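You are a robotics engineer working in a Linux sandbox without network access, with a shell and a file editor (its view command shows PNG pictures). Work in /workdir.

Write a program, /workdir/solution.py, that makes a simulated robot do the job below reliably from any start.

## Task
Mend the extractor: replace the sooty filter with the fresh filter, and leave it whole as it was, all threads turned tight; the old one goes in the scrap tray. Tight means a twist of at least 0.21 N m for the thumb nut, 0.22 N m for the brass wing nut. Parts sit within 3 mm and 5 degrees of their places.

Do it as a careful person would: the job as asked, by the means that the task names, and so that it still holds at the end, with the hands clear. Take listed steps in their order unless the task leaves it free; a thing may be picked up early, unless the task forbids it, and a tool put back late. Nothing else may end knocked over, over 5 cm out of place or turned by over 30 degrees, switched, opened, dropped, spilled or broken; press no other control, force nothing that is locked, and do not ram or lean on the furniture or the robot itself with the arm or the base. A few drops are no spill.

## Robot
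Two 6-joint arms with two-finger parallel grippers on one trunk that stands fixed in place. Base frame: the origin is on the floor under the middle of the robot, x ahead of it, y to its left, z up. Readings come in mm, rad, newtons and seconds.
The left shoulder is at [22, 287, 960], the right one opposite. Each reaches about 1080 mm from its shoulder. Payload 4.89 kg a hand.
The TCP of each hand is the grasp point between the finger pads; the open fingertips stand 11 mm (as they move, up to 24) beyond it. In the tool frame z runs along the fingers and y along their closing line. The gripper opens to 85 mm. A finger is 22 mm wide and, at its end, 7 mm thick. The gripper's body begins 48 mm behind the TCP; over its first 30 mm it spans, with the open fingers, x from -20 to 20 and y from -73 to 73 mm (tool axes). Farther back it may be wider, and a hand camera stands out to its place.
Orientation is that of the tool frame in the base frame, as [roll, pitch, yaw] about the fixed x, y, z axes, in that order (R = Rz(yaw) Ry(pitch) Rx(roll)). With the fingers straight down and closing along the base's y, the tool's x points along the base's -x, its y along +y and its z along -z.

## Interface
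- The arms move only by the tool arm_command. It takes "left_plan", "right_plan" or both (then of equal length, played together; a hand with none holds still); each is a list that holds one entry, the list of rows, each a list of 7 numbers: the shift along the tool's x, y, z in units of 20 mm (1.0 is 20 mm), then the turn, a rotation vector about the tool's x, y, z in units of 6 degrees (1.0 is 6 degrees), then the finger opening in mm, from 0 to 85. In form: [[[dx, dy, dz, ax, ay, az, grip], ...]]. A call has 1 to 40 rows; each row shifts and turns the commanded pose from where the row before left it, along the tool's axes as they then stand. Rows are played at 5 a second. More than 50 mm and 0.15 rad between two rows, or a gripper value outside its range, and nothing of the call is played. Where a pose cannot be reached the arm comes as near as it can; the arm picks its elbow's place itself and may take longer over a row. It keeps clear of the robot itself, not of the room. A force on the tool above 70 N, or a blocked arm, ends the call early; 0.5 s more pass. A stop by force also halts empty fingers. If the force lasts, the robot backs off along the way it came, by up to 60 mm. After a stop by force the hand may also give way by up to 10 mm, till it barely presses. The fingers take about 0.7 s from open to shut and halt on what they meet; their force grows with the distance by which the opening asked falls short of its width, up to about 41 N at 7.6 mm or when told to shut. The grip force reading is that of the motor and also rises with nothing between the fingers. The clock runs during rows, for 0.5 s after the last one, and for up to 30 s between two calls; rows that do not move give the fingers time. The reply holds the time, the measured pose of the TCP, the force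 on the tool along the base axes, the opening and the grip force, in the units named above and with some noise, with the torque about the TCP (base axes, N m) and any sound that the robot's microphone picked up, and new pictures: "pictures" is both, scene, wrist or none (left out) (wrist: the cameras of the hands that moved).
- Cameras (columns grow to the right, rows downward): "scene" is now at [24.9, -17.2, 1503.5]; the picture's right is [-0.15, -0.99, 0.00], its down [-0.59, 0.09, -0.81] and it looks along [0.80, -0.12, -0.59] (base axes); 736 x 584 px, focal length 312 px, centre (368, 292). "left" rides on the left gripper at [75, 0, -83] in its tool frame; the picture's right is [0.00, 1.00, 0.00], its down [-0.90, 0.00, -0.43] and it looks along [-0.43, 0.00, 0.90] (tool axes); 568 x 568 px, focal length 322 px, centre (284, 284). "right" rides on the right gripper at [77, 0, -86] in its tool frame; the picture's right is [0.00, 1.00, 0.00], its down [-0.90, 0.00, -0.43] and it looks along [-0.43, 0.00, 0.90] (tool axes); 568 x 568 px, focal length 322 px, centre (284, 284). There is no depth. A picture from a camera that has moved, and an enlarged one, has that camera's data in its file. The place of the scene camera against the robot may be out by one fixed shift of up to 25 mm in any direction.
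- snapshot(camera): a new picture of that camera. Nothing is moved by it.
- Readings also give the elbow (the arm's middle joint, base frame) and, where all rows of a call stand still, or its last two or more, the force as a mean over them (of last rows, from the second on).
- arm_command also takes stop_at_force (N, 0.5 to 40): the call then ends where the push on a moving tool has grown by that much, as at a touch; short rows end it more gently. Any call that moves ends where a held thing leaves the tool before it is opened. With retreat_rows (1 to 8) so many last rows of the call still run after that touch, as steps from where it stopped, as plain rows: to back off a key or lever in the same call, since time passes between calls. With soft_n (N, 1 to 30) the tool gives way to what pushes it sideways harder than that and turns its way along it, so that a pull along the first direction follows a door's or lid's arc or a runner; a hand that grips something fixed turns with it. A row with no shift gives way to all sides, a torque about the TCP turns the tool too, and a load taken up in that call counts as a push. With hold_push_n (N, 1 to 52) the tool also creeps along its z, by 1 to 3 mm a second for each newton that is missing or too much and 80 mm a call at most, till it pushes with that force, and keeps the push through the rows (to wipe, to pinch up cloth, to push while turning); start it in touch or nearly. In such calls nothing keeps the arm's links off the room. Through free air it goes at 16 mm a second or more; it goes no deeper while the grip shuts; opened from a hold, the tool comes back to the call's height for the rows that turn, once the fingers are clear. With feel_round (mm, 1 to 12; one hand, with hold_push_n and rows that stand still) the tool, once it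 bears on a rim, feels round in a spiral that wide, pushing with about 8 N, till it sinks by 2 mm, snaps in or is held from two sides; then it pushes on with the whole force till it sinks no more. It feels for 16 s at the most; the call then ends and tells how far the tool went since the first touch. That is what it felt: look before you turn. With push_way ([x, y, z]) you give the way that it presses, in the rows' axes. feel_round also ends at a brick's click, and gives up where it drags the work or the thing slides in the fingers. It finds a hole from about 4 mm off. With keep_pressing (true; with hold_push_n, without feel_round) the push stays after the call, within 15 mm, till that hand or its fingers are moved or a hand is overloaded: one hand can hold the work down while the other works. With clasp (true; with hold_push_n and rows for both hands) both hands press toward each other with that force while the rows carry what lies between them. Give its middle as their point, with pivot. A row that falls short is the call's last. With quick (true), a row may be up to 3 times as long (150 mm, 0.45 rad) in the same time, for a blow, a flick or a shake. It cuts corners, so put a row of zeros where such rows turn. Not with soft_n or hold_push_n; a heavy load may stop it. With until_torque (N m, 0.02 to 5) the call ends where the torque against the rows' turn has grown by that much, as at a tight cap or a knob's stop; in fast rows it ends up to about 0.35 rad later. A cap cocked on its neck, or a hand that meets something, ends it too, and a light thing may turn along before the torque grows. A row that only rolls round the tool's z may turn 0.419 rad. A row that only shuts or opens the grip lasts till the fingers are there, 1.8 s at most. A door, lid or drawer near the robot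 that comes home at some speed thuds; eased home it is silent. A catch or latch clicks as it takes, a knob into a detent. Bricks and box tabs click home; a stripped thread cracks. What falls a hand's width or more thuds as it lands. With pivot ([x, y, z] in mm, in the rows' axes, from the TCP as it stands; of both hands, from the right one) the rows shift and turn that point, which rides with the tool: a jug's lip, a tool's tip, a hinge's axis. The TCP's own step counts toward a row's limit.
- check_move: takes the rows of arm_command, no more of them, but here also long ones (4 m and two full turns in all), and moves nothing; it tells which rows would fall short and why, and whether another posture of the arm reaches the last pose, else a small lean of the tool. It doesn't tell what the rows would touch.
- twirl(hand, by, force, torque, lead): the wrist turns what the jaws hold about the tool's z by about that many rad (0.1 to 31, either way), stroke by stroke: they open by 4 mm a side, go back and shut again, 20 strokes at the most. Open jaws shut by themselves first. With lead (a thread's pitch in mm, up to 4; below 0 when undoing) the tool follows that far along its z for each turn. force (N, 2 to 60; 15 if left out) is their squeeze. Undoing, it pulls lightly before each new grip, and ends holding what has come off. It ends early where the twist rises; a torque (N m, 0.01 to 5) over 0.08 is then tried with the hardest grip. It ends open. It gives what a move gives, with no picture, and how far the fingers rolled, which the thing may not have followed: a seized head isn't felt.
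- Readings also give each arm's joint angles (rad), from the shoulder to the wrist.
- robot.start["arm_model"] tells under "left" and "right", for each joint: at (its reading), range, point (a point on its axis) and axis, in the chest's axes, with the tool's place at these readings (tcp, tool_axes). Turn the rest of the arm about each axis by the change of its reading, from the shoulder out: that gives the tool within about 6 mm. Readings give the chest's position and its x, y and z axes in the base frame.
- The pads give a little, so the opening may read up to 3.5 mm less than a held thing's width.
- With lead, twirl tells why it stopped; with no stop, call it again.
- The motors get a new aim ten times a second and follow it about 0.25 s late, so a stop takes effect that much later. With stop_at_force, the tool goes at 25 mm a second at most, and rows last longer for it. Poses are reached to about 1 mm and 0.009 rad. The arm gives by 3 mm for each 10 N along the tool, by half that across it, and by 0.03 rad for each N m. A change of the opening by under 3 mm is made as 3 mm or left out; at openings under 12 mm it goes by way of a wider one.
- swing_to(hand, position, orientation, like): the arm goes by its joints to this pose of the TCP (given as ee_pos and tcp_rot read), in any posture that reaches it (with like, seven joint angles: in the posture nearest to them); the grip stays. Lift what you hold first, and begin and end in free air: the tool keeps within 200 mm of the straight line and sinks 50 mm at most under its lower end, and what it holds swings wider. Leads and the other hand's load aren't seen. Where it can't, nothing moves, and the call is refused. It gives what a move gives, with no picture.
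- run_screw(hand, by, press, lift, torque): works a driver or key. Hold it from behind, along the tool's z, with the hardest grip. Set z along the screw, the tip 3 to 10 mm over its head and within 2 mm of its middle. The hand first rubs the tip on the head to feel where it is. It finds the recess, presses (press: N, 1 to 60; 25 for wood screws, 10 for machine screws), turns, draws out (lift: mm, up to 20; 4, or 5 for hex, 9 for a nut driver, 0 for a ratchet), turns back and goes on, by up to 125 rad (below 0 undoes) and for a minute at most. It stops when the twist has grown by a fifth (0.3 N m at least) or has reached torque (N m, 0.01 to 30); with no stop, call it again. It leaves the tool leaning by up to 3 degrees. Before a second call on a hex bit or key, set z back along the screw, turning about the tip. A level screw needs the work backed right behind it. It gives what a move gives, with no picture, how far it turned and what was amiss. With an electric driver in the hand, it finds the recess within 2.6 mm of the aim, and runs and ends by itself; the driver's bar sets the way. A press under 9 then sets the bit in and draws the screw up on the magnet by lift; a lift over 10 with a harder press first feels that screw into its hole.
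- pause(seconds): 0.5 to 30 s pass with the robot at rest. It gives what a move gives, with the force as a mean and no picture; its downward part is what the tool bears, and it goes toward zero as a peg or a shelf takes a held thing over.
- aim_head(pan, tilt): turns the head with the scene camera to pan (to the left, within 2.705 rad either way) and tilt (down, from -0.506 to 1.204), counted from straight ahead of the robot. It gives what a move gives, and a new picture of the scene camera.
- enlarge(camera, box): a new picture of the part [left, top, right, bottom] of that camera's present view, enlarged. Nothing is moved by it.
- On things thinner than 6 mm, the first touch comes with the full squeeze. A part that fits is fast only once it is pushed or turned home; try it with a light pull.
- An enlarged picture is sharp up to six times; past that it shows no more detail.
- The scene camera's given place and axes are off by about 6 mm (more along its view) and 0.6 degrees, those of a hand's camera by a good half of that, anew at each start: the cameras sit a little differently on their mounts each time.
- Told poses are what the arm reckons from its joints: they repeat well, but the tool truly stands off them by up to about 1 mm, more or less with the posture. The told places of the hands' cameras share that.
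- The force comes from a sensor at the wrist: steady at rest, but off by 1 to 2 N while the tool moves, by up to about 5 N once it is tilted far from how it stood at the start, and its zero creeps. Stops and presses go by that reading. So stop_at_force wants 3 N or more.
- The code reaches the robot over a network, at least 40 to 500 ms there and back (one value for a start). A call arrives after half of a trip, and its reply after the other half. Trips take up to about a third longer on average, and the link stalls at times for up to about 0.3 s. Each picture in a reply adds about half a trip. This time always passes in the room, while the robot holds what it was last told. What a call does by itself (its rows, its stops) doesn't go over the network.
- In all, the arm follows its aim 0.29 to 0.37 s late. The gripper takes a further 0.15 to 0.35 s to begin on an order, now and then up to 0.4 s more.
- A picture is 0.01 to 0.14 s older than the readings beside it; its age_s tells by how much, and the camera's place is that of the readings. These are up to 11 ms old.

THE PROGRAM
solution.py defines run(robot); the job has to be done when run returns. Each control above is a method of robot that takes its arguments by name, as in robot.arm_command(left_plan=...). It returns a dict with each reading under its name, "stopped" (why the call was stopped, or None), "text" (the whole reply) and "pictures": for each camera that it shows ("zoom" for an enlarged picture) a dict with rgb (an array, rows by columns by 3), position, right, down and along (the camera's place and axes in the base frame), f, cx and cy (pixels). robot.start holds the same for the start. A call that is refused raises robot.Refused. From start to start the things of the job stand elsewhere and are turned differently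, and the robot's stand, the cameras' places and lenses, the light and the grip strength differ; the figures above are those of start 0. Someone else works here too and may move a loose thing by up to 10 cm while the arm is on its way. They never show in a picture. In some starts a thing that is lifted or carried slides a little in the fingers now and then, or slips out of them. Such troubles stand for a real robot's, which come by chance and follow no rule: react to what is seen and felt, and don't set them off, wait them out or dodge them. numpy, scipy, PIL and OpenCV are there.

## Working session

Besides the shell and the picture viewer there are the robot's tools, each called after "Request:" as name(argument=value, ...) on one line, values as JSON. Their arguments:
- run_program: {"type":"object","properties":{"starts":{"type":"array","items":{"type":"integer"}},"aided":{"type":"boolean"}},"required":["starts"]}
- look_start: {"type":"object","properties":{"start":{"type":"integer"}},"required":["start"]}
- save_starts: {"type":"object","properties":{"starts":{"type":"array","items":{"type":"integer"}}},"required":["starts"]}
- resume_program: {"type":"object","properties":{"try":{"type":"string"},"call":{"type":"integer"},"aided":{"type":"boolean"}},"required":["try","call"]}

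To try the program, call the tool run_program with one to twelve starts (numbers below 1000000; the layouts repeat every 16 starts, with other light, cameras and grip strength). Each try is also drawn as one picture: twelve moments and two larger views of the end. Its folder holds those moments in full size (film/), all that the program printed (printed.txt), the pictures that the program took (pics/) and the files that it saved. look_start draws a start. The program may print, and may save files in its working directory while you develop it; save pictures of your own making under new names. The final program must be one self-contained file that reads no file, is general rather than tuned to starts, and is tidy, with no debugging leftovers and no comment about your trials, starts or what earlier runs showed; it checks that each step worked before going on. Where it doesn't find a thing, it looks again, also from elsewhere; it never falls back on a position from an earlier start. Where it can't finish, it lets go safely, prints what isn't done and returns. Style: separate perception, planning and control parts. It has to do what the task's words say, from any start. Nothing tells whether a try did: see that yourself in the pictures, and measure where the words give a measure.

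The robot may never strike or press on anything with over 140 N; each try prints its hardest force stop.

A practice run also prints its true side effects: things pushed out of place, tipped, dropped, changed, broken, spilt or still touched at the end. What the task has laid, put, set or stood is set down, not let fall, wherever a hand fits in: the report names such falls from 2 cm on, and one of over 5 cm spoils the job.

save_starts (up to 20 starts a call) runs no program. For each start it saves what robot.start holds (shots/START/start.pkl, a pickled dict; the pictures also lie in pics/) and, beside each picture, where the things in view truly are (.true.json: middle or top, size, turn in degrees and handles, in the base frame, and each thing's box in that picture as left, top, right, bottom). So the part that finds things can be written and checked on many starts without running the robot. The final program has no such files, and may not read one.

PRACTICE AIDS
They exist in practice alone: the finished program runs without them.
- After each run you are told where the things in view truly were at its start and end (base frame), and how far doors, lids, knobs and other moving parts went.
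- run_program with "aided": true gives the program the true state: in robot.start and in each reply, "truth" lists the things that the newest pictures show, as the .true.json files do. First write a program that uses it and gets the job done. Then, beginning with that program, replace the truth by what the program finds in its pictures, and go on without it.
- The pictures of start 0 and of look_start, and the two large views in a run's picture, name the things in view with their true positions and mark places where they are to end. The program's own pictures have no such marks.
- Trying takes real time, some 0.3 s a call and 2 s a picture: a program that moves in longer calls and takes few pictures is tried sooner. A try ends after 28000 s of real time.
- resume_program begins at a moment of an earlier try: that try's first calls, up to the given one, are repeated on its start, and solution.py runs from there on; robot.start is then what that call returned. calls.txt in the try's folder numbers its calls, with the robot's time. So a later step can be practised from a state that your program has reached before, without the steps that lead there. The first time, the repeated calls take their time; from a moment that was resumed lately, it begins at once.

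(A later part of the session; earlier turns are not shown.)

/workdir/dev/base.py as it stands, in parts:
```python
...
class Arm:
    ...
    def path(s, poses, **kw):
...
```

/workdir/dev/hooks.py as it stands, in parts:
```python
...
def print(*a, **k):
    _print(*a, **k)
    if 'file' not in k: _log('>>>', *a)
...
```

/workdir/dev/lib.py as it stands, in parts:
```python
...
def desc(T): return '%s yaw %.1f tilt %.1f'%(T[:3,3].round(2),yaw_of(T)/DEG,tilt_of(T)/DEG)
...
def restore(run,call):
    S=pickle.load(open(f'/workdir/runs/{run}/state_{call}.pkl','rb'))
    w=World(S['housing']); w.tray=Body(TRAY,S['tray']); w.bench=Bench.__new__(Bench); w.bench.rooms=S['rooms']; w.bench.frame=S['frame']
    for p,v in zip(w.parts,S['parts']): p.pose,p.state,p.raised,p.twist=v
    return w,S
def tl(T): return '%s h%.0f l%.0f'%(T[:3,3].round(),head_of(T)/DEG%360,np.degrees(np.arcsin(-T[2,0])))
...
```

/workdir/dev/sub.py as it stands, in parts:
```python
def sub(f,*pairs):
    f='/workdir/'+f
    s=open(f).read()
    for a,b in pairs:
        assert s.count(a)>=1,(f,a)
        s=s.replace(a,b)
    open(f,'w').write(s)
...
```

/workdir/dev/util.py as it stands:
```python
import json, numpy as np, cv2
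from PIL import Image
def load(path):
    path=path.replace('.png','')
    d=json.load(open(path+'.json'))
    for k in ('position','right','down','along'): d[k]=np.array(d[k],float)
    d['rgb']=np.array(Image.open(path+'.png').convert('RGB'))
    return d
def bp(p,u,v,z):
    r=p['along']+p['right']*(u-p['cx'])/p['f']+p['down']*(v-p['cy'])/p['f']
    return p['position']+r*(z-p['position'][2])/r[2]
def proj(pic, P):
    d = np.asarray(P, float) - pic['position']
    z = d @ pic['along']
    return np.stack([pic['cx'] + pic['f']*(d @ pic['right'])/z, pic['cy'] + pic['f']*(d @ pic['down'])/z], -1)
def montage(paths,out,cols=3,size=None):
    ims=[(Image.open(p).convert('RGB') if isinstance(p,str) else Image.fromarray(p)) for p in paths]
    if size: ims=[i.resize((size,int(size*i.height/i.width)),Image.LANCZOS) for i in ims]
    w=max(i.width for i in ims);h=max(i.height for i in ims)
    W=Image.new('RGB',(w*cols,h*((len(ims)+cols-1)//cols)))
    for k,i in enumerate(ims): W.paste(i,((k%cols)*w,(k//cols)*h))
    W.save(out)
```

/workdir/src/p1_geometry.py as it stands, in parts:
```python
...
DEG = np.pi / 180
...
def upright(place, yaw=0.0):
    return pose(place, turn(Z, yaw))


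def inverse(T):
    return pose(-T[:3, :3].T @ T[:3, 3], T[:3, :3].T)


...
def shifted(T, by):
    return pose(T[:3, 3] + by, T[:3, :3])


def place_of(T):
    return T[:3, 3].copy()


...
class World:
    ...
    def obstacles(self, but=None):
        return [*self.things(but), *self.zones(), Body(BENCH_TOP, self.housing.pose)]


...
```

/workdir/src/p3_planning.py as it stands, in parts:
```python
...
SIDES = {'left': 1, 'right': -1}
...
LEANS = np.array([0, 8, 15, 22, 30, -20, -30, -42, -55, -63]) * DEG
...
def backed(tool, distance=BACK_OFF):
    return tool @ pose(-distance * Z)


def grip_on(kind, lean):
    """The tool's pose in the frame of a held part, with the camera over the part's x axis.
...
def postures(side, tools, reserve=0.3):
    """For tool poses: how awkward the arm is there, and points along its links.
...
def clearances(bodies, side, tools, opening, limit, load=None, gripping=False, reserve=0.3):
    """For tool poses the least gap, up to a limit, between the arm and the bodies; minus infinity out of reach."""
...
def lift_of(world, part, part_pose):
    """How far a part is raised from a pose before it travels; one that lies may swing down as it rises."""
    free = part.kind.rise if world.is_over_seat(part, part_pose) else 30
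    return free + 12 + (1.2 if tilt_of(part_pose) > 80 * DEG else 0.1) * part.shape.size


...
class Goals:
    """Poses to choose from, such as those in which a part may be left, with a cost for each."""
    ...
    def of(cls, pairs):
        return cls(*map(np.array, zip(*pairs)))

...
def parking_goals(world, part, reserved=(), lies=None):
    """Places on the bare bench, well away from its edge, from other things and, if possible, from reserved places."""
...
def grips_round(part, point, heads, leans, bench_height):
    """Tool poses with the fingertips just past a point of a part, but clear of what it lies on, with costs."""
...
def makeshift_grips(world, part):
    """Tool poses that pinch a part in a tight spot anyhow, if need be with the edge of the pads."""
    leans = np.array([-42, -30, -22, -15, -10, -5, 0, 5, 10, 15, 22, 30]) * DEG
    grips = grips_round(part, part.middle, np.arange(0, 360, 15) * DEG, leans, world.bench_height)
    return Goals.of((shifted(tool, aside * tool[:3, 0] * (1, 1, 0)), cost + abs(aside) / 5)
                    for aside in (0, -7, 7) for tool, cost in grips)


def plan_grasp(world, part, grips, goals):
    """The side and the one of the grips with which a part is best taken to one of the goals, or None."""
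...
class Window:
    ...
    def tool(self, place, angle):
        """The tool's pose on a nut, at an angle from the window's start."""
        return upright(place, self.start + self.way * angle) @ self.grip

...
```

```bash
cd /workdir; sed -n 375,452p src/p1_geometry.py; sed -n 1,145p src/p3_planning.py
```

```text
            body.pose = change @ body.pose

    def move_housing(self, new_pose):
        """Note that the housing has slid on the bench."""
        self.place_housing(shifted(new_pose, (self.bench_height - new_pose[2, 3]) * Z))

    @property
    def mounted_parts(self):
        return [part for part in self.parts if part.state in ('seated', 'screwed')]

    @property
    def bench_height(self):
        return self.housing.pose[2, 3]

    def is_in_tray(self, part):
        return np.all(np.abs(apply(inverse(self.tray.pose), part.middle)[:2]) < TRAY.skin.max(0)[:2] - 8)

    def is_over_seat(self, part, part_pose):
        return np.hypot(*(part_pose - self.seat_of(part))[:2, 3]) < 15

    def seat_of(self, part):
        return self.housing.pose @ part.seat

    def without(self, part):
        world = copy(self)
        world.parts = [other for other in self.parts if other is not part]
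        return world

    def things(self, but=None):
        standing = [part for part in self.parts if part.state not in ('held', 'lost')]
        return [body for body in (self.housing, self.tray, *standing) if body not in (None, but)]

    def zones(self):
        return [Body(shape, self.housing.pose) for shape in KEEP_OUT]

    def obstacles(self, but=None):
        return [*self.things(but), *self.zones(), Body(BENCH_TOP, self.housing.pose)]


def fingertip(opening):
    """How far the fingertips stand beyond the TCP."""
    return np.sqrt(57.4 ** 2 - (opening / 2 - 5.5) ** 2) - 32.9


def pads(opening):
    tip = fingertip(opening)
    return [box((-11, 11), (s * opening / 2, s * (opening / 2 + 7.5)), (tip - 37.5, tip)) for s in (-1, 1)]


def link(start, end, half_width):
    """A finger link between two (y, z) joints."""
    way = np.subtract(end, start)
    frame = pose((0, *start), turn(X, np.arctan2(-way[0], way[1])))
    return box((-half_width, half_width), (-6.5, 6.5), (-6, np.linalg.norm(way) + 6), frame)


@lru_cache(maxsize=None)
def hand_shape(opening):
    """The gripper with its camera, in the tool frame."""
    tip = fingertip(opening)
    y, z = opening / 2 + 7.7, tip - 44.6
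    swing = np.arctan2(37, 43.9) - np.arctan2(y - 13.2, z + 77.5)
    knuckle_y = 30.6 + 31.5 * np.cos(swing) + 4.1 * np.sin(swing)
    knuckle_z = -80 + 31.5 * np.sin(swing) - 4.1 * np.cos(swing)
    solids = pads(opening)
    for s in (-1, 1):
        solids += [box((-11, 11), (s * y, s * (y + 6.5)), (tip - 45, tip - 8)),
                   link((s * 13.2, -77.5), (s * y, z), 19.5),
                   link((s * knuckle_y, knuckle_z), (s * (y + 18), z - 5), 13.5)]
    camera = pose((78, 0, -90), turn(Y, -25.6 * DEG))
    return Shape(solids + [Frustum(-200, -90, 38.5), box((-30, 30), (-30, 30), (-90, -60)),
                           box((-53, -31), (-16, 16), (-113, -75)), box((-15, 15), (-15, 15), (-15, 15), camera)])


RESTING_HAND = Shape([Frustum(-300, 25, 95)])
PAD_FACE = [(10.8, -27.5), (10.8, 4.3), (9.9, 7.2), (5.8, 9.3), (-5.8, 9.3), (-9.9, 7.2), (-10.8, 4.3), (-10.8, -27.5)]
OPEN_PADS = Shape([Prism(PAD_FACE, *sorted((s * inner, s * outer)), pose(axes=turn(X, np.pi / 2)))
                   for s in (-1, 1) for inner, outer in ((42.4, 43.8), (43.8, 49.0))])


# =============================================================================
# Planning
# =============================================================================

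SIDES = {'left': 1, 'right': -1}
UPPER_ARM, FOREARM, WRIST_LINK, HAND_LENGTH, WRIST_OFFSET, LINK_RADIUS = 425, 392, 100, 242, 134, 60
BACK_OFF = 50
CRUISE = FILTER_HEIGHT + 20  # over the bench, where someone may have moved things
LEANS = np.array([0, 8, 15, 22, 30, -20, -30, -42, -55, -63]) * DEG


def tool_axes(head, lean=0.0):
    """Fingers down, the camera towards `head`, and the hand leaning by `lean` to the camera's side."""
    return turn(Z, head) @ np.diag([1.0, -1.0, -1.0]) @ turn(Y, -lean)


def head_of(tool):
    return np.arctan2(tool[0, 1], -tool[1, 1])


def arm_base(side):
    return np.array([60.0, 420.0 * SIDES[side], 960.0])


def home(side, load=None):
    """Where a hand rests, with its load upright."""
    axes = load.pose[:3, :3].T if load else tool_axes(0)
    axes = turn(Z, np.pi - head_of(axes)) @ axes
    return pose((350 + HAND_LENGTH * max(axes[0, 2], 0), 450 * SIDES[side], 1260), axes)


def backed(tool, distance=BACK_OFF):
    return tool @ pose(-distance * Z)


def grip_on(kind, lean):
    """The tool's pose in the frame of a held part, with the camera over the part's x axis.

    The more the hand leans, the farther the pads' lowest corner must reach past the part's axis.
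    """
    axes, low_side = tool_axes(0, lean), 1 if lean >= 0 else -1
    corner = (low_side * np.interp(abs(lean) / DEG, (0, 15, 30, 63), (11, 10.5, 4.5, -3.5)), 0, kind.floor)
    return pose(corner - axes @ (11 * low_side, 0, fingertip(kind.width)), axes)


def postures(side, tools, reserve=0.3):
    """For tool poses: how awkward the arm is there, and points along its links.

    It is infinitely awkward out of reach, or with less than the `reserve` left to the limits of reach.
    """
    along = tools[:, :3, 2]
    wrist = tools[:, :3, 3] - HAND_LENGTH * along - arm_base(side)
    far = np.maximum(np.hypot(wrist[:, 0], wrist[:, 1]), WRIST_OFFSET)
    azimuth = np.arctan2(wrist[:, 1], wrist[:, 0]) + SIDES[side] * np.arcsin(WRIST_OFFSET / far)
    out = np.c_[np.cos(azimuth), np.sin(azimuth), 0 * azimuth]
    normal = np.cross(Z, out)
    across = np.cross(along, normal)
    sine = np.linalg.norm(across, axis=1)
    across /= np.maximum(sine, 1e-9)[:, None]
    joint = wrist - WRIST_LINK * across
    ahead, up = np.sum(joint * out, 1), joint[:, 2]
    bend = np.arccos(np.clip((ahead ** 2 + up ** 2 - UPPER_ARM ** 2 - FOREARM ** 2) / (2 * UPPER_ARM * FOREARM), -1, 1))
    shoulder = np.arctan2(ahead, up) - np.arctan2(FOREARM * np.sin(bend), UPPER_ARM + FOREARM * np.cos(bend))
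    roll = np.arccos(np.clip(-np.sum(across * tools[:, :3, 0], 1), -1, 1))
    reachable = np.min([(far - 215) / 100, bend, 3 * (2.64 - bend), 3 * (sine - 0.26), 4 * (3 - roll)], 0) > reserve
    elbow = UPPER_ARM * (np.sin(shoulder)[:, None] * out + np.cos(shoulder)[:, None] * Z)
    forearm_end = joint + SIDES[side] * WRIST_OFFSET * normal
    links = [wrist, joint] + [forearm_end + share * (elbow - forearm_end) for share in (0, 0.2, 0.4, 0.6, 0.8, 1)]
    strain = 0.3 * roll + 1.5 * np.maximum(0.8 - bend, 0)
    return np.where(reachable, strain, np.inf), np.stack(links, 1) + arm_base(side)


def tip_weights(points, opening):
    """At a grip the fingertips may come six times nearer to things than the rest of the hand."""
    return np.where(points[:, 2] > fingertip(opening) - 14, 6.0, 1.0)


def clearances(bodies, side, tools, opening, limit, load=None, gripping=False, reserve=0.3):
    """For tool poses the least gap, up to a limit, between the arm and the bodies; minus infinity out of reach."""
    strain, links = postures(side, tools, reserve)
    gaps, inside = np.full(len(tools), -np.inf), np.isfinite(strain)
    points = hand_shape(opening).skin
    weights = tip_weights(points, opening) if gripping else np.ones(len(points))
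    if load:
        points = np.vstack([points, apply(load.pose, load.shape.skin)])
        weights = np.r_[weights, np.ones(len(load.shape.skin))]
    bodies = [*bodies, Body(RESTING_HAND, home(next(other for other in SIDES if other != side)))]
    if inside.any():
        points = tools[inside, :3].transpose(1, 0, 2) @ np.c_[points, np.ones(len(points))].T
        hand_gaps = reduce(np.minimum, (body.nearness(points, limit) for body in bodies)) * weights
        link_gaps = reduce(np.minimum, (body.distance(links[inside]) for body in bodies)) - LINK_RADIUS
        gaps[inside] = np.minimum(hand_gaps.min(1), link_gaps.min(1))
    return gaps


def may_draw_back(world, side, tool, opening):
    """Whether a hand can draw back along its fingers without leaving its reach or coming near anything."""
    now, then = clearances(world.obstacles(), side, np.array([tool, backed(tool)]), opening, 8, reserve=0.2)
    return then >= max(now, 0)


def line(start, end, step=30.0, turn_step=0.12, long_way=False):
    """Tool poses in even steps after `start` up to `end`."""
    heads = head_of(start), head_of(end)
    swing = wrap(heads[1] - heads[0])
    swing -= long_way * 2 * np.pi * np.sign(swing)
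    first, last = (turn(Z, -head) @ T[:3, :3] for head, T in zip(heads, (start, end)))
    lean = Rotation.from_matrix(last @ first.T).as_rotvec()
    count = int(max(gap_between(start, end) / step, np.linalg.norm(lean + swing * Z) / turn_step)) + 1
    return [pose(start[:3, 3] + share * (end[:3, 3] - start[:3, 3]),
                 turn(Z, heads[0] + share * swing) @ turn(lean, share) @ first)
            for share in np.arange(1, count + 1) / count]


def plan_route(world, side, start, end, opening, load=None):
    """Tool poses that lead from start to end, clear of all things: straight, or up, across and down.

    Where no such way is clear, the route goes round by a pose in the middle of the arm's reach.
    """
    def over(T, height):
        ways = [way * (1, 1, 0) for way in (arm_base(side) - place_of(T), place_of(T) - place_of(world.housing.pose))]
        inward, outward = (way / max(np.linalg.norm(way), 1) for way in ways)
        rise = max(height - T[2, 3], 0) * Z
        slanting = [90 * turn(Z, angle) @ inward for angle in (-1, 1)]
        return [shifted(T, rise + pull) for pull in (0, 70 * inward, 160 * inward, 40 * outward, *slanting)]

    def routes_at(heights, *via):
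        found = [[start, up, *via, down, end] for height in heights
                 for up, down in itertools.product(over(start, height), over(end, height))]
        return sorted(found, key=lambda corners: sum(map(gap_between, corners, corners[1:])))

    def gaps_at(tools):
        return clearances(bodies, side, np.array(tools), opening, 22, load, reserve=0.12)

    def is_clear(first, last, long_way, margin):
        key = (first.tobytes(), last.tobytes(), long_way)
        if key not in checked:
            tools = np.array(line(first, last, 15, 0.06, long_way))
            checked[key] = tools, gaps_at(tools) if np.isfinite(postures(side, tools, 0.12)[0]).all() else -np.inf
        tools, gaps = checked[key]
        eased = [gap - 2 + (margin - 6) / 100 * np.linalg.norm(tools[:, :3, 3] - T[:3, 3], axis=1)
                 for T, gap in zip((start, end), end_gaps)]
        return np.all(gaps >= np.minimum(margin, np.minimum(*eased)))
```

```bash
cd /workdir; cat src/p4_control.py
```

```text
# =============================================================================
# Control
# =============================================================================

class Arm:
    """One arm: its readings, its camera, what it holds, and its motions."""

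    def __init__(self, robot, side):
        self.robot, self.side = robot, side
        self.opening = self.last_opening = 85
        self.part = self.load = None
        self.empty_width = 0.0  # below it, the fingers have lost their load
        self.tries = 0  # to bring the load to its place
        self.note(robot.start)
        self.aim = self.pose
        self.camera = Camera(robot, self)

    @property
    def is_home(self):
        return gap_between(self.pose, home(self.side, self.load)) < 20

    def note(self, reply):
        def reading(name):
            return np.array(reply[f'{self.side}_{name}'], float)

        self.pose = pose(reading('ee_pos'), Rotation.from_euler('xyz', reading('tcp_rot')).as_matrix())
        self.force = reading('mean force' if f'{self.side}_mean force' in reply else 'wrist_force')
        self.torque, self.width = reading('torque'), float(reading('grip_width'))

    def play(self, poses, opening=None, **options):
        """Pass through poses, one to a row. Returns why the robot stopped early, or None."""
        self.opening = self.opening if opening is None else opening
        self.last_opening = self.opening or self.last_opening
        for first in range(0, len(poses), 40):
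            rows = []
            for T in poses[first:first + 40]:
                step = inverse(self.aim) @ T
                shift = step[:3, 3].round(1)
                rows.append([*shift / 20, *Rotation.from_matrix(step[:3, :3]).as_rotvec() / (6 * DEG), self.opening])
                self.aim = pose(apply(self.aim, shift), T[:3, :3])
            reply = self.robot.arm_command(**{f'{self.side}_plan': [np.array(rows).tolist()]}, **options)
            self.note(reply)
            if reply['stopped'] or 'short' in reply['text'] or 'hold_push_n' in options:
                self.aim = self.pose
            if self.part and self.width < self.empty_width:
                part = self.let_go_of('lost')
                raise Trouble(f'the {part.name} slipped out of the fingers')
            if reply['stopped']:
                return reply['stopped']
        return None

    def follow(self, poses, opening=None, **options):
        """Play poses from where the unloaded tool truly is, and come to rest."""
        self.aim = self.pose
        return self.play(poses + poses[-1:], opening, **options)

    def move(self, target, step=30.0, **options):
        return self.follow(line(self.pose, target, step), **options)

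    def grip(self, opening):
        self.play([self.aim] * 3, opening)

    def take(self, part, part_pose):
        self.part, self.load = part, Body(part.shape, inverse(self.pose) @ part_pose)
        self.empty_width = min(part.kind.width - 6, 0.8 * self.width - 2)
        part.state, self.tries = 'held', 0

    def let_go_of(self, state):
        part = self.part
        part.pose, part.state = self.pose @ self.load.pose, state
        self.part = self.load = None
        return part

    def lower(self, tool, catch, depth):
        """Go down till a touch, slowly from the height `catch` over a pose to `depth` below it. Returns the height."""
        is_near = self.pose[2, 3] < tool[2, 3] + catch + 8
        if is_near or not self.move(shifted(tool, (catch + 5) * Z), 5, stop_at_force=8):
            if not self.move(shifted(tool, -depth * Z), 2, stop_at_force=4):
                return -np.inf
        return self.pose[2, 3] - tool[2, 3]

    def feel_in(self, width):
        """Press a held part down; unless it then slides over its pins, feel round till it does."""
        top, down = self.pose[2, 3], (-self.pose[2, :3]).tolist()
        self.play([self.aim] * 12, hold_push_n=9, push_way=down)
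        if self.pose[2, 3] > top - 4:
            self.play([self.aim] * 2, hold_push_n=6, push_way=down, feel_round=width)


TWIST_NOISE = 0.15  # the most by which a single reading of the twist is off


class Turner:
    """Turns a nut stroke by stroke, with a hand that stands round it with open fingers."""

    def __init__(self, world, arm, nut, window):
        self.world, self.arm, self.nut, self.window = world, arm, nut, window
        self.pivot, self.angle = place_of(nut.pose)[:2], window.entry
        self.pace = np.interp(abs(window.grip[2, 0]), (0.3, 0.8), (1, 0.35))  # a leaning hand swings wide
        self.idle_readings, self.resists = [], False
        self.expected_yaw, self.stalls = yaw_of(nut.pose), -1

    def tool(self, angle, climb=0.0):
        deeper = min(self.nut.raised, 2)
        return self.window.tool((*self.pivot, self.nut.pose[2, 3] + climb - deeper), angle)

    def swing(self, angle, step, opening, rest=0, **options):
        """Turn the hand to an angle. Returns whether that was cut short."""
        count = int(abs(angle - self.angle) / step) + 1
        climb = 0 if opening else self.window.way * (angle - self.angle) * PITCH / (2 * np.pi)
        poses = [self.tool(self.angle + share * (angle - self.angle), share * climb)
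                 for share in np.arange(1 if opening or self.arm.opening == 0 else 0, count + 1) / count]
        stopped = self.arm.play(poses + poses[-1:] * rest, opening, **options)
        turned = self.window.way * (head_of(self.arm.pose) - self.window.start) - angle
        self.angle = angle + wrap(turned + np.pi / 2) - np.pi / 2 if stopped else angle
        if stopped and not any(word in stopped for word in ('left the tool', 'twist', 'torque')):
            raise Trouble(f'the hand met something beside the {self.nut.name}')
        return bool(stopped)

    def reading(self):
        return np.array([self.arm.force, self.arm.torque]) @ self.arm.pose[:3, :3]

    def effort(self):
        """The force on the hand, and the twist that it puts on the nut."""
        force, torque = (self.reading() - np.mean(self.idle_readings[-6:], 0)) @ self.arm.pose[:3, :3].T
        lever = (place_of(self.arm.pose) - (*self.pivot, 0)) / 1000
        return force, -self.window.way * (torque + np.cross(lever, force))[2]

    def count(self, angle):
        """Note that the nut has turned by an angle."""
        nut = self.nut
        raised = np.clip(nut.raised + angle * PITCH / (2 * np.pi), 0, nut.kind.lead)
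        nut.pose, nut.raised = shifted(swung(nut.pose, place_of(nut.pose), angle), (raised - nut.raised) * Z), raised

    def look_at_wings(self):
        seen = look_at(self.arm.camera, self.nut, self.world.things(but=self.nut), 6)
        yaw = self.expected_yaw + (0 if seen is None else wrap(yaw_of(seen) - self.expected_yaw, np.pi))
        turned = wrap(yaw - yaw_of(self.nut.pose))
        self.count(turned)
        self.stalls = self.stalls + 1 if self.window.way * turned < 5 * DEG else 0

    def centre_on_thread(self, first):
        """Shift the pivot the way that eases the sideways force after a stroke, but not so far as to drag the work."""
        along, later = (turn(Z, self.window.start + self.window.way * angle)[:2, 0] for angle in (first, self.angle))
        strain = 4.0 * (np.eye(2) - np.outer(later, along))
        step = np.linalg.solve(strain.T @ strain + 16 * np.eye(2), strain.T @ self.effort()[0][:2])
        offset = self.pivot + np.clip(step, -0.7, 0.7) - self.nut.pose[:2, 3]
        self.pivot = self.nut.pose[:2, 3] + offset / max(np.linalg.norm(offset) / 1.5, 1)

    def open_and_swing(self, angle):
        if self.arm.opening == 0:
            self.arm.play([self.tool(self.angle)] * 3, self.nut.kind.opening)
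        self.swing(angle, 22 * DEG * self.pace, self.nut.kind.opening, quick=True)

    def stroke(self, drive):
        """Open, go back, shut, and turn by `drive`, which is given the stroke's last angle."""
        arm, kind = self.arm, self.nut.kind
        arm.play([self.tool(self.angle)] * 3, kind.opening)
        self.idle_readings.append(self.reading())
        if gap_between(arm.aim, arm.pose) > 1.2:
            arm.aim = arm.pose
        first, last = 0, self.window.width
        if kind is WING_KIND:
            self.look_at_wings()
            near_seat = self.nut.raised < (0.6 if self.window.way < 0 else 0.1)
            first, last, self.expected_yaw = self.window.stroke(yaw_of(self.nut.pose), near_seat)
        self.open_and_swing(first)
        drive(last)
        if arm.width < 2:
            raise Trouble(f'the grip on the {self.nut.name} failed')
        if kind is WING_KIND:
            self.expected_yaw -= self.window.way * (last - self.angle)
        else:
            self.count(self.window.way * (self.angle - first))
        if self.angle == last and abs(self.effort()[1]) < TWIST_NOISE:
            self.centre_on_thread(first)

    def spin(self, last):
        """Turn at one go; when doing the nut up, only till it resists."""
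        options = {'until_torque': 0.2} if self.window.way < 0 else {}
        self.resists = self.swing(last, 8 * DEG * self.pace, 0, 3, **options) or self.effort()[1] > TWIST_NOISE

    def nip(self, last):
        """Turn in small steps till the nut bears a firm twist, and note the most that it surely bore."""
        nut, twists = self.nut, []
        self.swing(self.angle, DEG, 0, 3)
        while True:
            twists.append(self.effort()[1])
            nut.twist = max(nut.twist, sum(twists[-3:]) / 3, twists[-1] - TWIST_NOISE)
            if nut.twist >= nut.kind.firm or self.angle >= last:
                return
            self.swing(min(self.angle + 4 * DEG, last), 5 * DEG, 0)

    def comes_off(self):
        """Pull lightly; a nut that is off its thread stays in the hand, and is lifted clear."""
        arm, nut, tool = self.arm, self.nut, self.tool(self.angle)
        if arm.play([shifted(tool, z * Z) for z in (1, 2, 3, 4, 5, 6, 8, 10, 12)], stop_at_force=4.5):
            arm.play(line(arm.aim, tool, 2))
            return False
        arm.take(nut, arm.pose @ inverse(tool) @ upright((*self.pivot, nut.pose[2, 3]), self.expected_yaw))
        arm.play([self.tool(self.angle + share * (self.window.entry - self.angle), 12 + 10 * share)
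                  for share in np.linspace(0, 1, 16)])
        return True

    def stroke_limit(self):
        return int(10 * 2 * np.pi / (0.7 * self.window.width))

    def undo(self):
        nut = self.nut
        for _ in range(self.stroke_limit()):
            self.stroke(self.spin)
            on_hub = abs(self.arm.width - nut.kind.width) < 3
            if on_hub and nut.raised > nut.kind.lead - 0.3 and self.comes_off():
                return
            if self.stalls > 2:
                break
        raise Trouble(f'the {nut.name} does not come off')

    def do_up(self):
        nut, hard_strokes = self.nut, 0
        for _ in range(self.stroke_limit()):
            self.stroke(self.nip if nut.raised < (2.5 if self.resists else 0.5) else self.spin)
            hard_strokes += nut.twist > 0.2
            if nut.twist >= nut.kind.firm or hard_strokes > 4 or self.stalls > 3:
                break
        if nut.twist < nut.kind.tight + 0.05:
            raise Trouble(f'the {nut.name} does not come tight')


class Hands:
    """What the two arms can do with the things of the world."""

    def __init__(self, robot):
        self.arms = {side: Arm(robot, side) for side in SIDES}
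        self.scene = Camera(robot)
        self.world = None

    def holder_of(self, part):
        return next((arm for arm in self.arms.values() if arm.part is part), None)

    def travel(self, arm, target, opening=None):
        for other in self.arms.values():
            if other is not arm and gap_between(target, home(arm.side, arm.load)) > 1:
                self.rest(other)
        width = round(max(arm.width, opening or 0))
        route = plan_route(self.world, arm.side, arm.pose, target, min(width, 85), arm.load)
        if arm.follow(route, opening) or gap_between(arm.pose, target) > 12:
            raise Trouble(f'the {arm.side} hand was held up on its way')

    def gets_to(self, arm, target, opening=None):
        """Travel to a pose, unless there is no clear way to it."""
        with suppress(NoWay):
            self.travel(arm, target, opening)
            return True
        return False

    def rest(self, arm):
        if not arm.is_home:
            self.travel(arm, home(arm.side, arm.load))

    def in_sight(self, arm, but):
        """The known things that may hide another from a hand's camera."""
        return self.world.things(but) + ([Body(arm.load.shape, arm.pose @ arm.load.pose)] if arm.load else [])

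    def vantages(self, arm, place, radius):
        """Yield one hand's camera after another that shows the surroundings of a place."""
        if not arm.part:
            yield arm.camera
        lookers = sorted((other for other in self.arms.values() if not other.part), key=lambda other: other is not arm)
        around = [turn(Z, angle)[:, 0] for angle in np.arange(5) * 0.4 * np.pi]
        for count, spot in enumerate([place] + [place + 0.6 * radius * way for way in around]):
            for looker in lookers:
                tools = viewpoints(self.world, looker.side, spot, 340)[:3]
                if tools and self.gets_to(looker, tools[count % len(tools)], 85):
                    yield looker.camera
                    break

    def find(self, body, arm, radius, name):
        """Where a standing thing is, within a radius of its last known place."""
        world, sought, riders = self.world, body, []
        if body is world.housing:
            riders = world.mounted_parts
            sought = Body(CLOSED_EXTRACTOR if world.cowl in riders else HOUSING, body.pose)
        for camera in self.vantages(arm, body.middle, radius):
            found = hunt(camera, sought, [other for other in world.things(but=body) if other not in riders], radius)
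            if found is not None:
                return found
        raise Trouble(f'the {name} is nowhere to be seen')

    def locate(self, part, arm):
        """Find a part that has gone astray near where it was last: on its pins, or wherever it has fallen."""
        world = self.world
        for camera in self.vantages(arm, np.append(part.middle[:2], world.bench_height + DECK / 2), 200):
            others, seen = self.in_sight(arm, but=part), None
            if world.is_over_seat(part, part.pose):
                seen = look_at_seat(camera, part, world.seat_of(part), others)
            if seen is None:
                seen = hunt_fallen(camera, part, world.bench_height, others, 200)
            if seen is not None:
                part.pose = seen
                stands_on_bench = not part.is_tipped and part.bottom <= world.bench_height + TRAY_FLOOR / 2
                part.state = 'loose' if stands_on_bench else 'fallen'
                return
        raise Trouble(f'the {part.name} is nowhere to be seen')

    def confirm(self, body, arm, name):
        """Look at a thing from where the hand is. False if it is not where it was thought to be."""
        world = self.world
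        found = look_at(arm.camera, body, self.in_sight(arm, but=body))
        agrees = found is not None and body.agrees_with(found)
        if body in world.mounted_parts and not agrees:
            self.confirm(world.housing, arm, 'housing')
        elif found is None and body in world.parts:
            body.state = 'lost'
            self.locate(body, arm)
        elif found is None:
            found = self.find(body, arm, 130, name)
        if body is world.housing:
            world.move_housing(found)
        elif found is not None:
            body.pose = found
        return agrees

    def approach(self, arm, part, grip):
        """Bring open fingers from just behind a part round it. False if it is not where it was thought to be."""
        if not self.confirm(part, arm, part.name):
            return False
        arm.move(backed(part.pose @ grip, 30), 10)
        if arm.move(part.pose @ grip, 4, stop_at_force=5):
            raise Trouble(f'the fingers met something at the {part.name}')
        seen = look_at(arm.camera, part, self.world.things(but=part), 6)
        if seen is None or gap_between(seen, part.pose) > (15 if part.may_roll else 4):
            self.draw_back(arm)
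            return False
        part.pose = seen
        return True

    def draw_back(self, arm):
        arm.move(backed(arm.pose), 12)

    def pick(self, part, goals, grips=proper_grips):
        """Take a part in a grip that suits the goals, and lift it free. Returns the arm, or None if no grip suits."""
        world, cut_off = self.world, []
        for _ in range(8):
            plan = plan_grasp(world, part, grips(world, part).without(cut_off), goals())
            if plan is None:
                return None
            arm, grip = self.arms[plan[0]], inverse(part.pose) @ plan[1]
            if not self.gets_to(arm, backed(plan[1]), part.opening):
                cut_off.append(plan[1])
            elif self.approach(arm, part, grip):
                break
        else:
            raise Trouble(f'the {part.name} is not found again where it was seen')
        arm.move(part.pose @ grip, 4)
        arm.grip(0)
        least, most = (part.kind.width - 4, part.kind.tumble.width + 4) if grips is proper_grips else (6, part.opening)
        if not least < arm.width < most:
            raise Trouble(f'the grip on the {part.name} failed')
        state, tool = part.state, arm.aim
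        arm.take(part, arm.pose @ inverse(grip))
        if arm.play(line(tool, shifted(tool, lift_of(world, part, part.pose) * Z), 5), stop_at_force=14):
            arm.move(tool, 4, stop_at_force=8)
            arm.let_go_of('screwed' if part.kind.tight and world.is_over_seat(part, part.pose) else state)
            raise Trouble(f'the {part.name} sticks')
        if part.is_tipped:
            self.check_load(arm)
        return arm

    def check_load(self, arm):
        """See how the held part sits now. False if it has slid; a small change may as well be an error of sight."""
        is_unwieldy = arm.part.is_tipped and arm.part.kind is COWL_KIND
        seen = look_at_load(arm.camera, arm.load, (100 if is_unwieldy else 20) * DEG)
        if seen is None:
            return True
        change = place_of(seen) - place_of(arm.load.pose)
        is_small = np.linalg.norm(change) < 3 and tilt_of(inverse(arm.load.pose) @ seen) < 3 * DEG
        arm.load = Body(arm.load.shape, shifted(seen, -change / 2) if is_small else seen)
        return is_small

    def hover(self, arm, goals, target=None):
        """Carry the held part over a goal, which lies in or on the target if one is given. Returns the goal."""
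        cut_off = []
        arm.tries += 1
        for _ in range(8):
            _, goal = plan_placing(self.world, arm.side, arm.part, arm.load.pose, goals().without(cut_off))
            if goal is None:
                raise Trouble(f'the {arm.side} hand cannot bring the {arm.part.name} to its place')
            above = pose(lift_of(self.world, arm.part, goal) * Z)
            if not self.gets_to(arm, above @ goal @ inverse(arm.load.pose)):
                cut_off.append(goal)
                continue
            if not self.check_load(arm):
                continue
            if target:
                on_target = inverse(target.pose) @ goal
                if not self.confirm(target, arm, f'place for the {arm.part.name}'):
                    continue
                goal = target.pose @ on_target
            arm.move(above @ goal @ inverse(arm.load.pose), 10)
            return goal
        raise Trouble(f'the place for the {arm.part.name} is not found again where it was seen')

    def release(self, arm, state, part_pose):
        opening, part = arm.part.opening, arm.let_go_of(state)
        part.pose = part_pose
        arm.grip(opening)
        self.draw_back(arm)
        if tilt_of(part_pose) > DEG:
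            part.state = 'lost'
            return self.locate(part, arm)
        seen = look_at(arm.camera, part, self.world.things(but=part))
        if seen is None or gap_between(seen, part_pose) > 4:
            part.state = 'lost'
            raise Trouble(f'the {part.name} did not stay where it was put')
        part.pose = seen

    def set_down(self, arm, goals, target=None):
        goal, above = self.hover(arm, goals, target), arm.pose
        if not -7 < arm.lower(goal @ inverse(arm.load.pose), 4, 7) < 5 + 2 * arm.tries:
            arm.move(above, 8)
            self.world.poor_places.append(Body(arm.part.shape, goal))
            raise Trouble(f'the {arm.part.name} found no footing')
        self.release(arm, 'loose', goal)

    def put_aside(self, arm, reserved=()):
        """Set the held part on the bench: squarely or, if the grip does not allow that, askew."""
        def goals():
            square = parking_goals(world, part, reserved)
            if plan_placing(world, arm.side, part, arm.load.pose, square)[1] is not None:
                return square
            return parking_goals(world, part, reserved, askew_attitudes(arm.load))

        world, part = self.world, arm.part
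        self.set_down(arm, goals)

    def put_on(self, arm):
        """Lower the held part over its pin or pins on the extractor, after a last look from just above them."""
        def tool(height=0.0):
            return shifted(world.housing.pose @ on_housing @ inverse(arm.load.pose), height * Z)

        world, part, kind = self.world, arm.part, arm.part.kind
        on_housing = inverse(world.housing.pose) @ self.hover(arm, partial(seat_goals, world, part))
        top, height, caught = arm.pose[2, 3], np.inf, kind.lead + min((kind.rim - kind.lead) / 2 + 1, 7)
        if top > tool(kind.rim + 20)[2, 3] and not arm.move(tool(kind.rim + 12), 5, stop_at_force=8):
            self.check_load(arm)
        seen = look_at(arm.camera, world.housing, self.in_sight(arm, but=world.housing))
        if seen is not None and arm.pose[2, 3] < tool(kind.rim + 20)[2, 3]:
            world.move_housing(seen)
            arm.move(tool(arm.pose[2, 3] - tool()[2, 3]), 10, stop_at_force=8)
            height = arm.lower(tool(), kind.rim, 5 - kind.lead)
        if min(caught, 8) < height < kind.rim + 6:
            arm.feel_in(6 if kind is COWL_KIND else 4)
            height = arm.pose[2, 3] - tool()[2, 3]
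        if not kind.lead - 5 < height < caught:
            arm.move(shifted(arm.pose, (top - arm.pose[2, 3]) * Z), 5)
            if height == np.inf:
                world.move_housing(self.find(world.housing, arm, 130, 'housing'))
            raise Trouble(f'the {part.name} did not go on')
        part.raised, felt = kind.lead, (arm.pose - tool())[:2, 3]
        self.release(arm, 'seated', shifted(world.housing.pose @ on_housing, (*felt, kind.lead)))

    def turner(self, nut, way):
        """Bring a hand round a nut that sits on its thread."""
        for _ in range(4):
            yaw, firm_yaws = yaw_of(nut.pose), []
            if nut.kind is WING_KIND and nut.raised < 0.5:
                firm_yaws = [yaw, yaw + way * 10 * DEG]
            elif nut.kind is WING_KIND and way < 0:
                firm_yaws = yaw - 2 * np.pi * nut.raised / PITCH - SEATING
            window = plan_window(self.world, nut, way, firm_yaws)
            arm, tool = self.arms[window.side], window.tool(place_of(nut.pose), window.entry)
            self.travel(arm, backed(tool), nut.opening)
            if self.approach(arm, nut, inverse(nut.pose) @ tool):
                arm.move(window.tool(place_of(nut.pose), window.entry), 4)
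                nut.state = 'screwed'
                return Turner(self.world, arm, nut, window)
        nut.state = 'lost'
        raise Trouble(f'the {nut.name} is not found on its thread')

    def turn_nut(self, nut, way):
        """Undo a nut and keep it in the hand (way 1), or do it up tight (way -1). Returns the arm."""
        turner = self.turner(nut, way)
        try:
            turner.undo() if way > 0 else turner.do_up()
        finally:
            if nut.state == 'screwed':
                turner.open_and_swing(turner.window.entry)
                self.draw_back(turner.arm)
        return turner.arm

    def open_and_leave(self, arm):
        arm.grip(arm.last_opening)
        if may_draw_back(self.world, arm.side, arm.pose, arm.opening):
            self.draw_back(arm)

    def recover(self):
        """After a failed step: get the empty hands clear, and find what has gone astray."""
        for arm in self.arms.values():
            if not arm.part and not arm.is_home:
                self.open_and_leave(arm)
        for part in self.world.parts:
            if part.state == 'lost':
                self.locate(part, min(self.arms.values(), key=lambda arm: gap_between(arm.pose, part.pose)))
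```

```bash
cd /workdir; cat src/p5_job.py; cat dev/lib.py; ls runs/047_start308
```

```text
# =============================================================================
# The job
# =============================================================================

USUAL_WORK_PLACE = np.array([680.0, 0.0, 900.0])
ATTEMPTS = 10


class Job:
    def __init__(self, robot):
        self.hands = Hands(robot)
        self.world = None
        self.reserved = []  # room on the bench that is kept for the cowl
        self.troubles = (Trouble, robot.Refused)

    def find_extractor(self):
        """Roughly, with the head camera."""
        scene = self.hands.scene
        for count, angle in enumerate(np.array([0, 0, 35, -35, 70, -70]) * DEG):
            guess = upright(turn(Z, angle) @ USUAL_WORK_PLACE)
            if count:
                scene.aim(place_of(guess))
            found = hunt(scene, Body(CLOSED_EXTRACTOR, guess), [], 400, 50)
            if found is not None:
                faces_robot = found[:2, 1] @ found[:2, 3] > 0
                return found if faces_robot else found @ upright((0, 0, 0), np.pi)
        raise Trouble('the extractor is nowhere to be seen')

    def measure_extractor(self, arm):
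        """Closely, with a hand's camera, which is calibrated on the way."""
        world = self.world
        extractor = Body(CLOSED_EXTRACTOR, world.housing.pose)
        for tool in viewpoints(world, arm.side, extractor.middle, 350)[:4]:
            if self.hands.gets_to(arm, tool, 85) and arm.camera.calibrate():
                found = hunt(arm.camera, extractor, [], 60, 20)
                if found is not None:
                    return world.place_housing(found)
        raise Trouble(f'the {arm.side} camera does not show the extractor')

    def survey(self):
        hands = self.hands
        for arm in hands.arms.values():
            arm.move(home(arm.side))
        rough = self.find_extractor()
        world = self.world = hands.world = World(rough)
        for arm in hands.arms.values():
            self.measure_extractor(arm)
            hands.rest(arm)
        frame = world.housing.pose
        hands.scene.shift = hands.scene.shift + place_of(frame) - place_of(rough)
        world.bench = Bench(hands.scene.view(place_of(frame), 480), frame)
        tray, world.new_filter.pose = Body(TRAY, frame), frame
        for body, name in ((tray, 'scrap tray'), (world.new_filter, 'fresh filter')):
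            found = hunt(hands.scene, body, world.things(), 420)
            body.pose = hands.find(body, hands.arms['left'], 420, name) if found is None else found
            world.tray = tray
        world.new_filter.state = 'loose'
        self.reserved = [Body(COWL, parking_goals(world, world.cowl).poses[0])]

    def get(self, part, goals):
        """Have a part in a hand that can take it to one of the goals.

        If no hand can, or one has failed to time and again, the part is moved to a better place first.
        """
        hands, world = self.hands, self.world
        arm = hands.holder_of(part)
        if not part.is_tipped:
            arm = arm or (hands.turn_nut(part, 1) if part.state == 'screwed' else hands.pick(part, goals))
            if arm and arm.tries < 3 and plan_placing(world, arm.side, part, arm.load.pose, goals())[1] is not None:
                return arm
        world.poor_places.append(Body(part.shape, part.pose))
        elsewhere = partial(parking_goals, world, part, self.reserved)
        arm = arm or hands.pick(part, elsewhere) or hands.pick(part, elsewhere, makeshift_grips)
        if arm:
            hands.put_aside(arm, self.reserved)
        elif part not in world.mounted_parts:
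            part.state = 'lost'
        raise Trouble(f'no hand could take the {part.name} straight to its place')

    def park(self, part):
        """Take a part off the extractor and set it on the bench."""
        if part is self.world.cowl:
            self.reserved = []
        if part.state != 'loose':
            goals = partial(parking_goals, self.world, part, self.reserved)
            self.hands.set_down(self.get(part, goals), goals)

    def scrap(self, part):
        is_down = part.state == 'loose' or part.state == 'fallen' and part.is_tipped
        if not (is_down and self.world.is_in_tray(part)):
            goals = partial(tray_goals, self.world)
            self.hands.set_down(self.get(part, goals), goals, self.world.tray)

    def fit(self, part):
        if part.state not in ('seated', 'screwed'):
            self.hands.put_on(self.get(part, partial(seat_goals, self.world, part)))

    def tighten(self, nut):
        self.fit(nut)
        self.hands.turn_nut(nut, -1)
        print(f'The {nut.name} is tight: it bore {nut.twist:.2f} N m.')

    def plan_steps(self):
        world = self.world
        steps = [(self.park, part) for part in (*world.wing_nuts, world.cowl, world.thumb_nut, world.lid)]
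        steps.append((self.scrap, world.old_filter))
        for part in (world.new_filter, world.lid, world.thumb_nut, world.cowl, *world.wing_nuts[::-1]):
            steps.append((self.tighten if part.kind.tight else self.fit, part))
        return steps

    def insist(self, step, part):
        """Do a step; after trouble put things in order and try it again."""
        for attempt in range(1, ATTEMPTS + 1):
            try:
                if attempt > 1:
                    self.hands.recover()
                return step(part)
            except self.troubles as trouble:
                if attempt == ATTEMPTS:
                    raise
                print(f'Trying again: {trouble}.')

    def leave(self):
        """Set down what is still held, and take both hands away."""
        hands = self.hands
        for arm in hands.arms.values():
            with suppress(*self.troubles):
                if arm.part:
                    hands.put_aside(arm)
                elif arm.opening == 0:
                    hands.open_and_leave(arm)
            with suppress(*self.troubles):
                hands.rest(arm)

    def do(self):
        steps = None
        try:
            self.survey()
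            steps = self.plan_steps()
            while steps:
                self.insist(*steps[0])
                steps.pop(0)
            print('The filter is replaced and the extractor is closed.')
        except self.troubles as trouble:
            left = ', '.join(f'{step.__name__} the {part.name}' for step, part in steps) if steps else 'the whole job'
            print(f'Stopped: {trouble}. Not done: {left}.')
        if self.world:
            self.leave()


def run(robot):
    Job(robot).do()
import sys, json, glob, os
sys.path.insert(0,'/workdir/dev')
for _f in sorted(glob.glob('/workdir/src/p*.py')): exec(compile(open(_f).read(),_f,'exec'))
from util import load, montage
np.set_printoptions(precision=2,suppress=True,linewidth=200)
def draw(view, bodies, others=(), img=None, col=(0,255,0), k=1):
    img=cv2.resize(view.rgb,None,fx=k,fy=k,interpolation=cv2.INTER_CUBIC) if img is None else img
    for b in bodies:
        P,_=outline(b,view,others)
        for u,v in view.project(apply(b.pose,P))[0]*k: cv2.circle(img,(int((u-.5)*16),int((v-.5)*16)),14,col,-1,cv2.LINE_AA,4)
    return img
def desc(T): return '%s yaw %.1f tilt %.1f'%(T[:3,3].round(2),yaw_of(T)/DEG,tilt_of(T)/DEG)
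import pickle
SH={'extractor housing':HOUSING,'intake cowl':COWL,'filter':FILTER,'filter lid':LID,'thumb nut':THUMB_NUT,'brass wing nut':WING_NUT,'scrap tray':TRAY,'pads':OPEN_PADS}
def fits(run):
    F=pickle.load(open(f'/workdir/runs/{run}/fits.pkl','rb'))
    pics=sorted(glob.glob(f'/workdir/runs/{run}/pics/*.json'))
    return F
def picture_of(run,f):
    """the saved picture whose told camera matches"""
    best=None
    for j in sorted(glob.glob(f'/workdir/runs/{run}/pics/*.json')):
        if 'true' in j: continue
        n=int(os.path.basename(j).split('_')[0])
        if n<=f['call']+f.get('skip',0): best=j
    return best[:-5]
def restore(run,call):
    S=pickle.load(open(f'/workdir/runs/{run}/state_{call}.pkl','rb'))
    w=World(S['housing']); w.tray=Body(TRAY,S['tray']); w.bench=Bench.__new__(Bench); w.bench.rooms=S['rooms']; w.bench.frame=S['frame']
    for p,v in zip(w.parts,S['parts']): p.pose,p.state,p.raised,p.twist=v
    return w,S
def tl(T): return '%s h%.0f l%.0f'%(T[:3,3].round(),head_of(T)/DEG%360,np.degrees(np.arcsin(-T[2,0])))
def picture_of(run,f):
    F=fits(run); calls=sorted({g['call'] for g in F})
    best=None
    for j in sorted(glob.glob(f'/workdir/runs/{run}/pics/*.json')):
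        if 'true' in j or '/000_' in j: continue
        d=json.load(open(j)); n=int(os.path.basename(j).split('_')[0])
        e=np.linalg.norm(camera_of(d)[:3,:3]-f['camera'][:3,:3])*100+np.linalg.norm(np.array(d['position'])-f['camera'][:3,3])*0.1
        px=View(dict(d,rgb=np.zeros((10,10,3))),f['camera']).project(apply(f['guesses'][0],SH[f['name']].middle))[0]
        e+=np.linalg.norm(px-284)/300
        if best is None or e<best[0]: best=e,j
    return best[1][:-5]
calls.txt
film
film.png
fits.pkl
log.txt
pics
printed.txt
solution.py
state_13.pkl
state_17.pkl
state_21.pkl
state_25.pkl
state_29.pkl
state_33.pkl
state_37.pkl
state_4.pkl
state_41.pkl
state_9.pkl
```

```bash
cd /workdir; cat > /tmp/t1.py <<'EOF'
import sys; sys.path.insert(0,'/workdir/dev')
from lib import *
import time
w,S=restore('047_start308',9)
nut=w.wing_nuts[0]
print(desc(nut.pose), nut.state, nut.bottom, w.bench_height, nut.width, nut.opening, desc(w.housing.pose))
print(desc(inverse(w.housing.pose)@nut.pose))
for name,fn in (('proper',proper_grips),('makeshift',makeshift_grips)):
    g=fn(w,nut)
    for side in SIDES:
        reach=np.isfinite(postures(side,g.poses)[0])
        for op in (60,46):
            c=clearances([nut,*w.obstacles(but=nut)], side, g.poses, op, 4, gripping=True)
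            print(name,side,op,len(g.poses),'reach',reach.sum(),'fits',(c>=4).sum())
# all leans
leans=np.array([-63,-55,-42,-30,-22,-15,0,15,22,30,38,45])*DEG
grips=grips_round(nut,nut.middle,np.arange(0,360,15)*DEG,leans,w.bench_height)
g=Goals.of(grips)
for side in SIDES:
    for op in (60,46):
        c=clearances([nut,*w.obstacles(but=nut)], side, g.poses, op, 4, gripping=True)
        print(side,op,[tl(T).split(']')[1] for T in g.poses[c>=4]])
EOF
python /tmp/t1.py
```

```text
[823.18 -15.45 985.86] yaw 106.5 tilt 46.4 lost 979.8511363392079 900.2599777137013 36 60 [768.18  34.1  900.26] yaw -45.9 tilt 0.0
[73.86  4.98 85.6 ] yaw 152.4 tilt 46.4
proper left 60 20 reach 9 fits 0
proper left 46 20 reach 9 fits 0
proper right 60 20 reach 9 fits 0
proper right 46 20 reach 9 fits 0
makeshift left 60 864 reach 317 fits 0
makeshift left 46 864 reach 317 fits 0
makeshift right 60 864 reach 380 fits 3
makeshift right 46 864 reach 380 fits 3
left 60 []
left 46 []
right 60 [' h105 l-63', ' h105 l-55']
right 46 []
```

```bash
cd /workdir; cat > /tmp/t1.py <<'EOF'
import sys; sys.path.insert(0,'/workdir/dev')
from lib import *
import time
w,S=restore('047_start308',9)
nut=w.wing_nuts[0]; nut.state='fallen'
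side='right'
def report(g):
    c=clearances([nut,*w.obstacles(but=nut)], side, g.poses, nut.opening, 4, gripping=True)
    c2=clearances([*w.obstacles(but=nut)], side, g.poses, nut.opening, 4, gripping=True)
    print('fits',(c>=4).sum(),'fits without nut',(c2>=4).sum())
    for T,cc in zip(g.poses[c2>=4],c[c2>=4]):
        lift=lift_of(w,nut,nut.pose)
        bodies=w.obstacles(but=nut)
        a=clearances(bodies,side,np.array([backed(T,d) for d in (0,25,50)]),nut.opening,12,gripping=True)
        b=clearances(bodies,side,np.array([shifted(T,lift*s*Z) for s in (0,.5,1)]),round(nut.width),12,gripping=True)
        print(tl(T),'%.1f'%cc,a,b,lift)
report(makeshift_grips(w,nut))
print('standing style')
up=upright(place_of(nut.pose)*(1,1,0)+nut.bottom*Z,0)
g=Goals.of((up@upright((0,0,0),a*DEG)@grip_on(nut.kind,lean),0) for lean in LEANS for a in range(0,360,15))
report(g)
EOF
python /tmp/t1.py | head -80
```

```text
fits 3 fits without nut 3
[ 825.  -22. 1006.] h105 l-42 4.0 [12. 12. 12.] [-1.38 12.   12.  ] 28.045116133621757
[ 824.  -20. 1007.] h285 l22 4.0 [ 8.51 12.   12.  ] [-1.38  8.51 12.  ] 28.045116133621757
[ 824.  -21. 1007.] h285 l30 4.0 [12. 12. 12.] [-1.38 12.   12.  ] 28.045116133621757
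standing style
fits 8 fits without nut 8
[ 825.  -22. 1010.] h285 l22 4.0 [10.84 12.   12.  ] [10.84 11.16 12.  ] 28.045116133621757
[ 825.  -22. 1010.] h285 l30 4.0 [12. 12. 12.] [12. 12. 12.] 28.045116133621757
[ 825.  -22. 1010.] h105 l-30 4.0 [ 6.66 12.   12.  ] [ 6.66 12.   12.  ] 28.045116133621757
[ 826.  -25. 1008.] h105 l-42 4.0 [12. 12. 12.] [12. 12. 12.] 28.045116133621757
[ 823.  -28. 1006.] h90 l-55 4.0 [ 4.09 12.   12.  ] [11.96 12.   12.  ] 28.045116133621757
[ 826.  -27. 1006.] h105 l-55 4.0 [12. 12. 12.] [12. 12. 12.] 28.045116133621757
[ 823.  -29. 1004.] h90 l-63 4.0 [10.02 12.   12.  ] [10.38 12.   12.  ] 28.045116133621757
[ 827.  -28. 1004.] h105 l-63 4.0 [12. 12. 12.] [10.38 12.   12.  ] 28.045116133621757
```

```bash
cd /workdir; python - <<'EOF'
import sys; sys.path.insert(0,'dev')
from sub import sub
sub('src/p3_planning.py',
("""    leans = np.array([-42, -30, -22, -15, -10, -5, 0, 5, 10, 15, 22, 30]) * DEG
""","""    leans = np.array([-55, -42, -30, -22, -15, -10, -5, 0, 5, 10, 15, 22, 30]) * DEG
"""),
("""    return Goals.of((shifted(tool, aside * tool[:3, 0] * (1, 1, 0)), cost + abs(aside) / 5)
                    for aside in (0, -7, 7) for tool, cost in grips)
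""","""    return Goals.of((shifted(tool, aside * tool[:3, 0] * (1, 1, 0) + up * Z), cost + (abs(aside) + up) / 5)
                    for aside, up in ((0, 0), (0, 4), (-7, 0), (7, 0)) for tool, cost in grips)
"""))
EOF
cat > /tmp/t1.py <<'EOF'
import sys; sys.path.insert(0,'/workdir/dev')
from lib import *
import time
w,S=restore('047_start308',9)
nut=w.wing_nuts[0]; nut.state='fallen'
t=time.time()
p=plan_grasp(w,nut,makeshift_grips(w,nut),parking_goals(w,nut))
print(p and (p[0],tl(p[1])),time.time()-t)
EOF
python /tmp/t1.py; python dev/mkresume.py 046_start308 712 11; ./build.sh /tmp/resume.py
```

```text
None 0.7154805660247803
2051 solution.py
```

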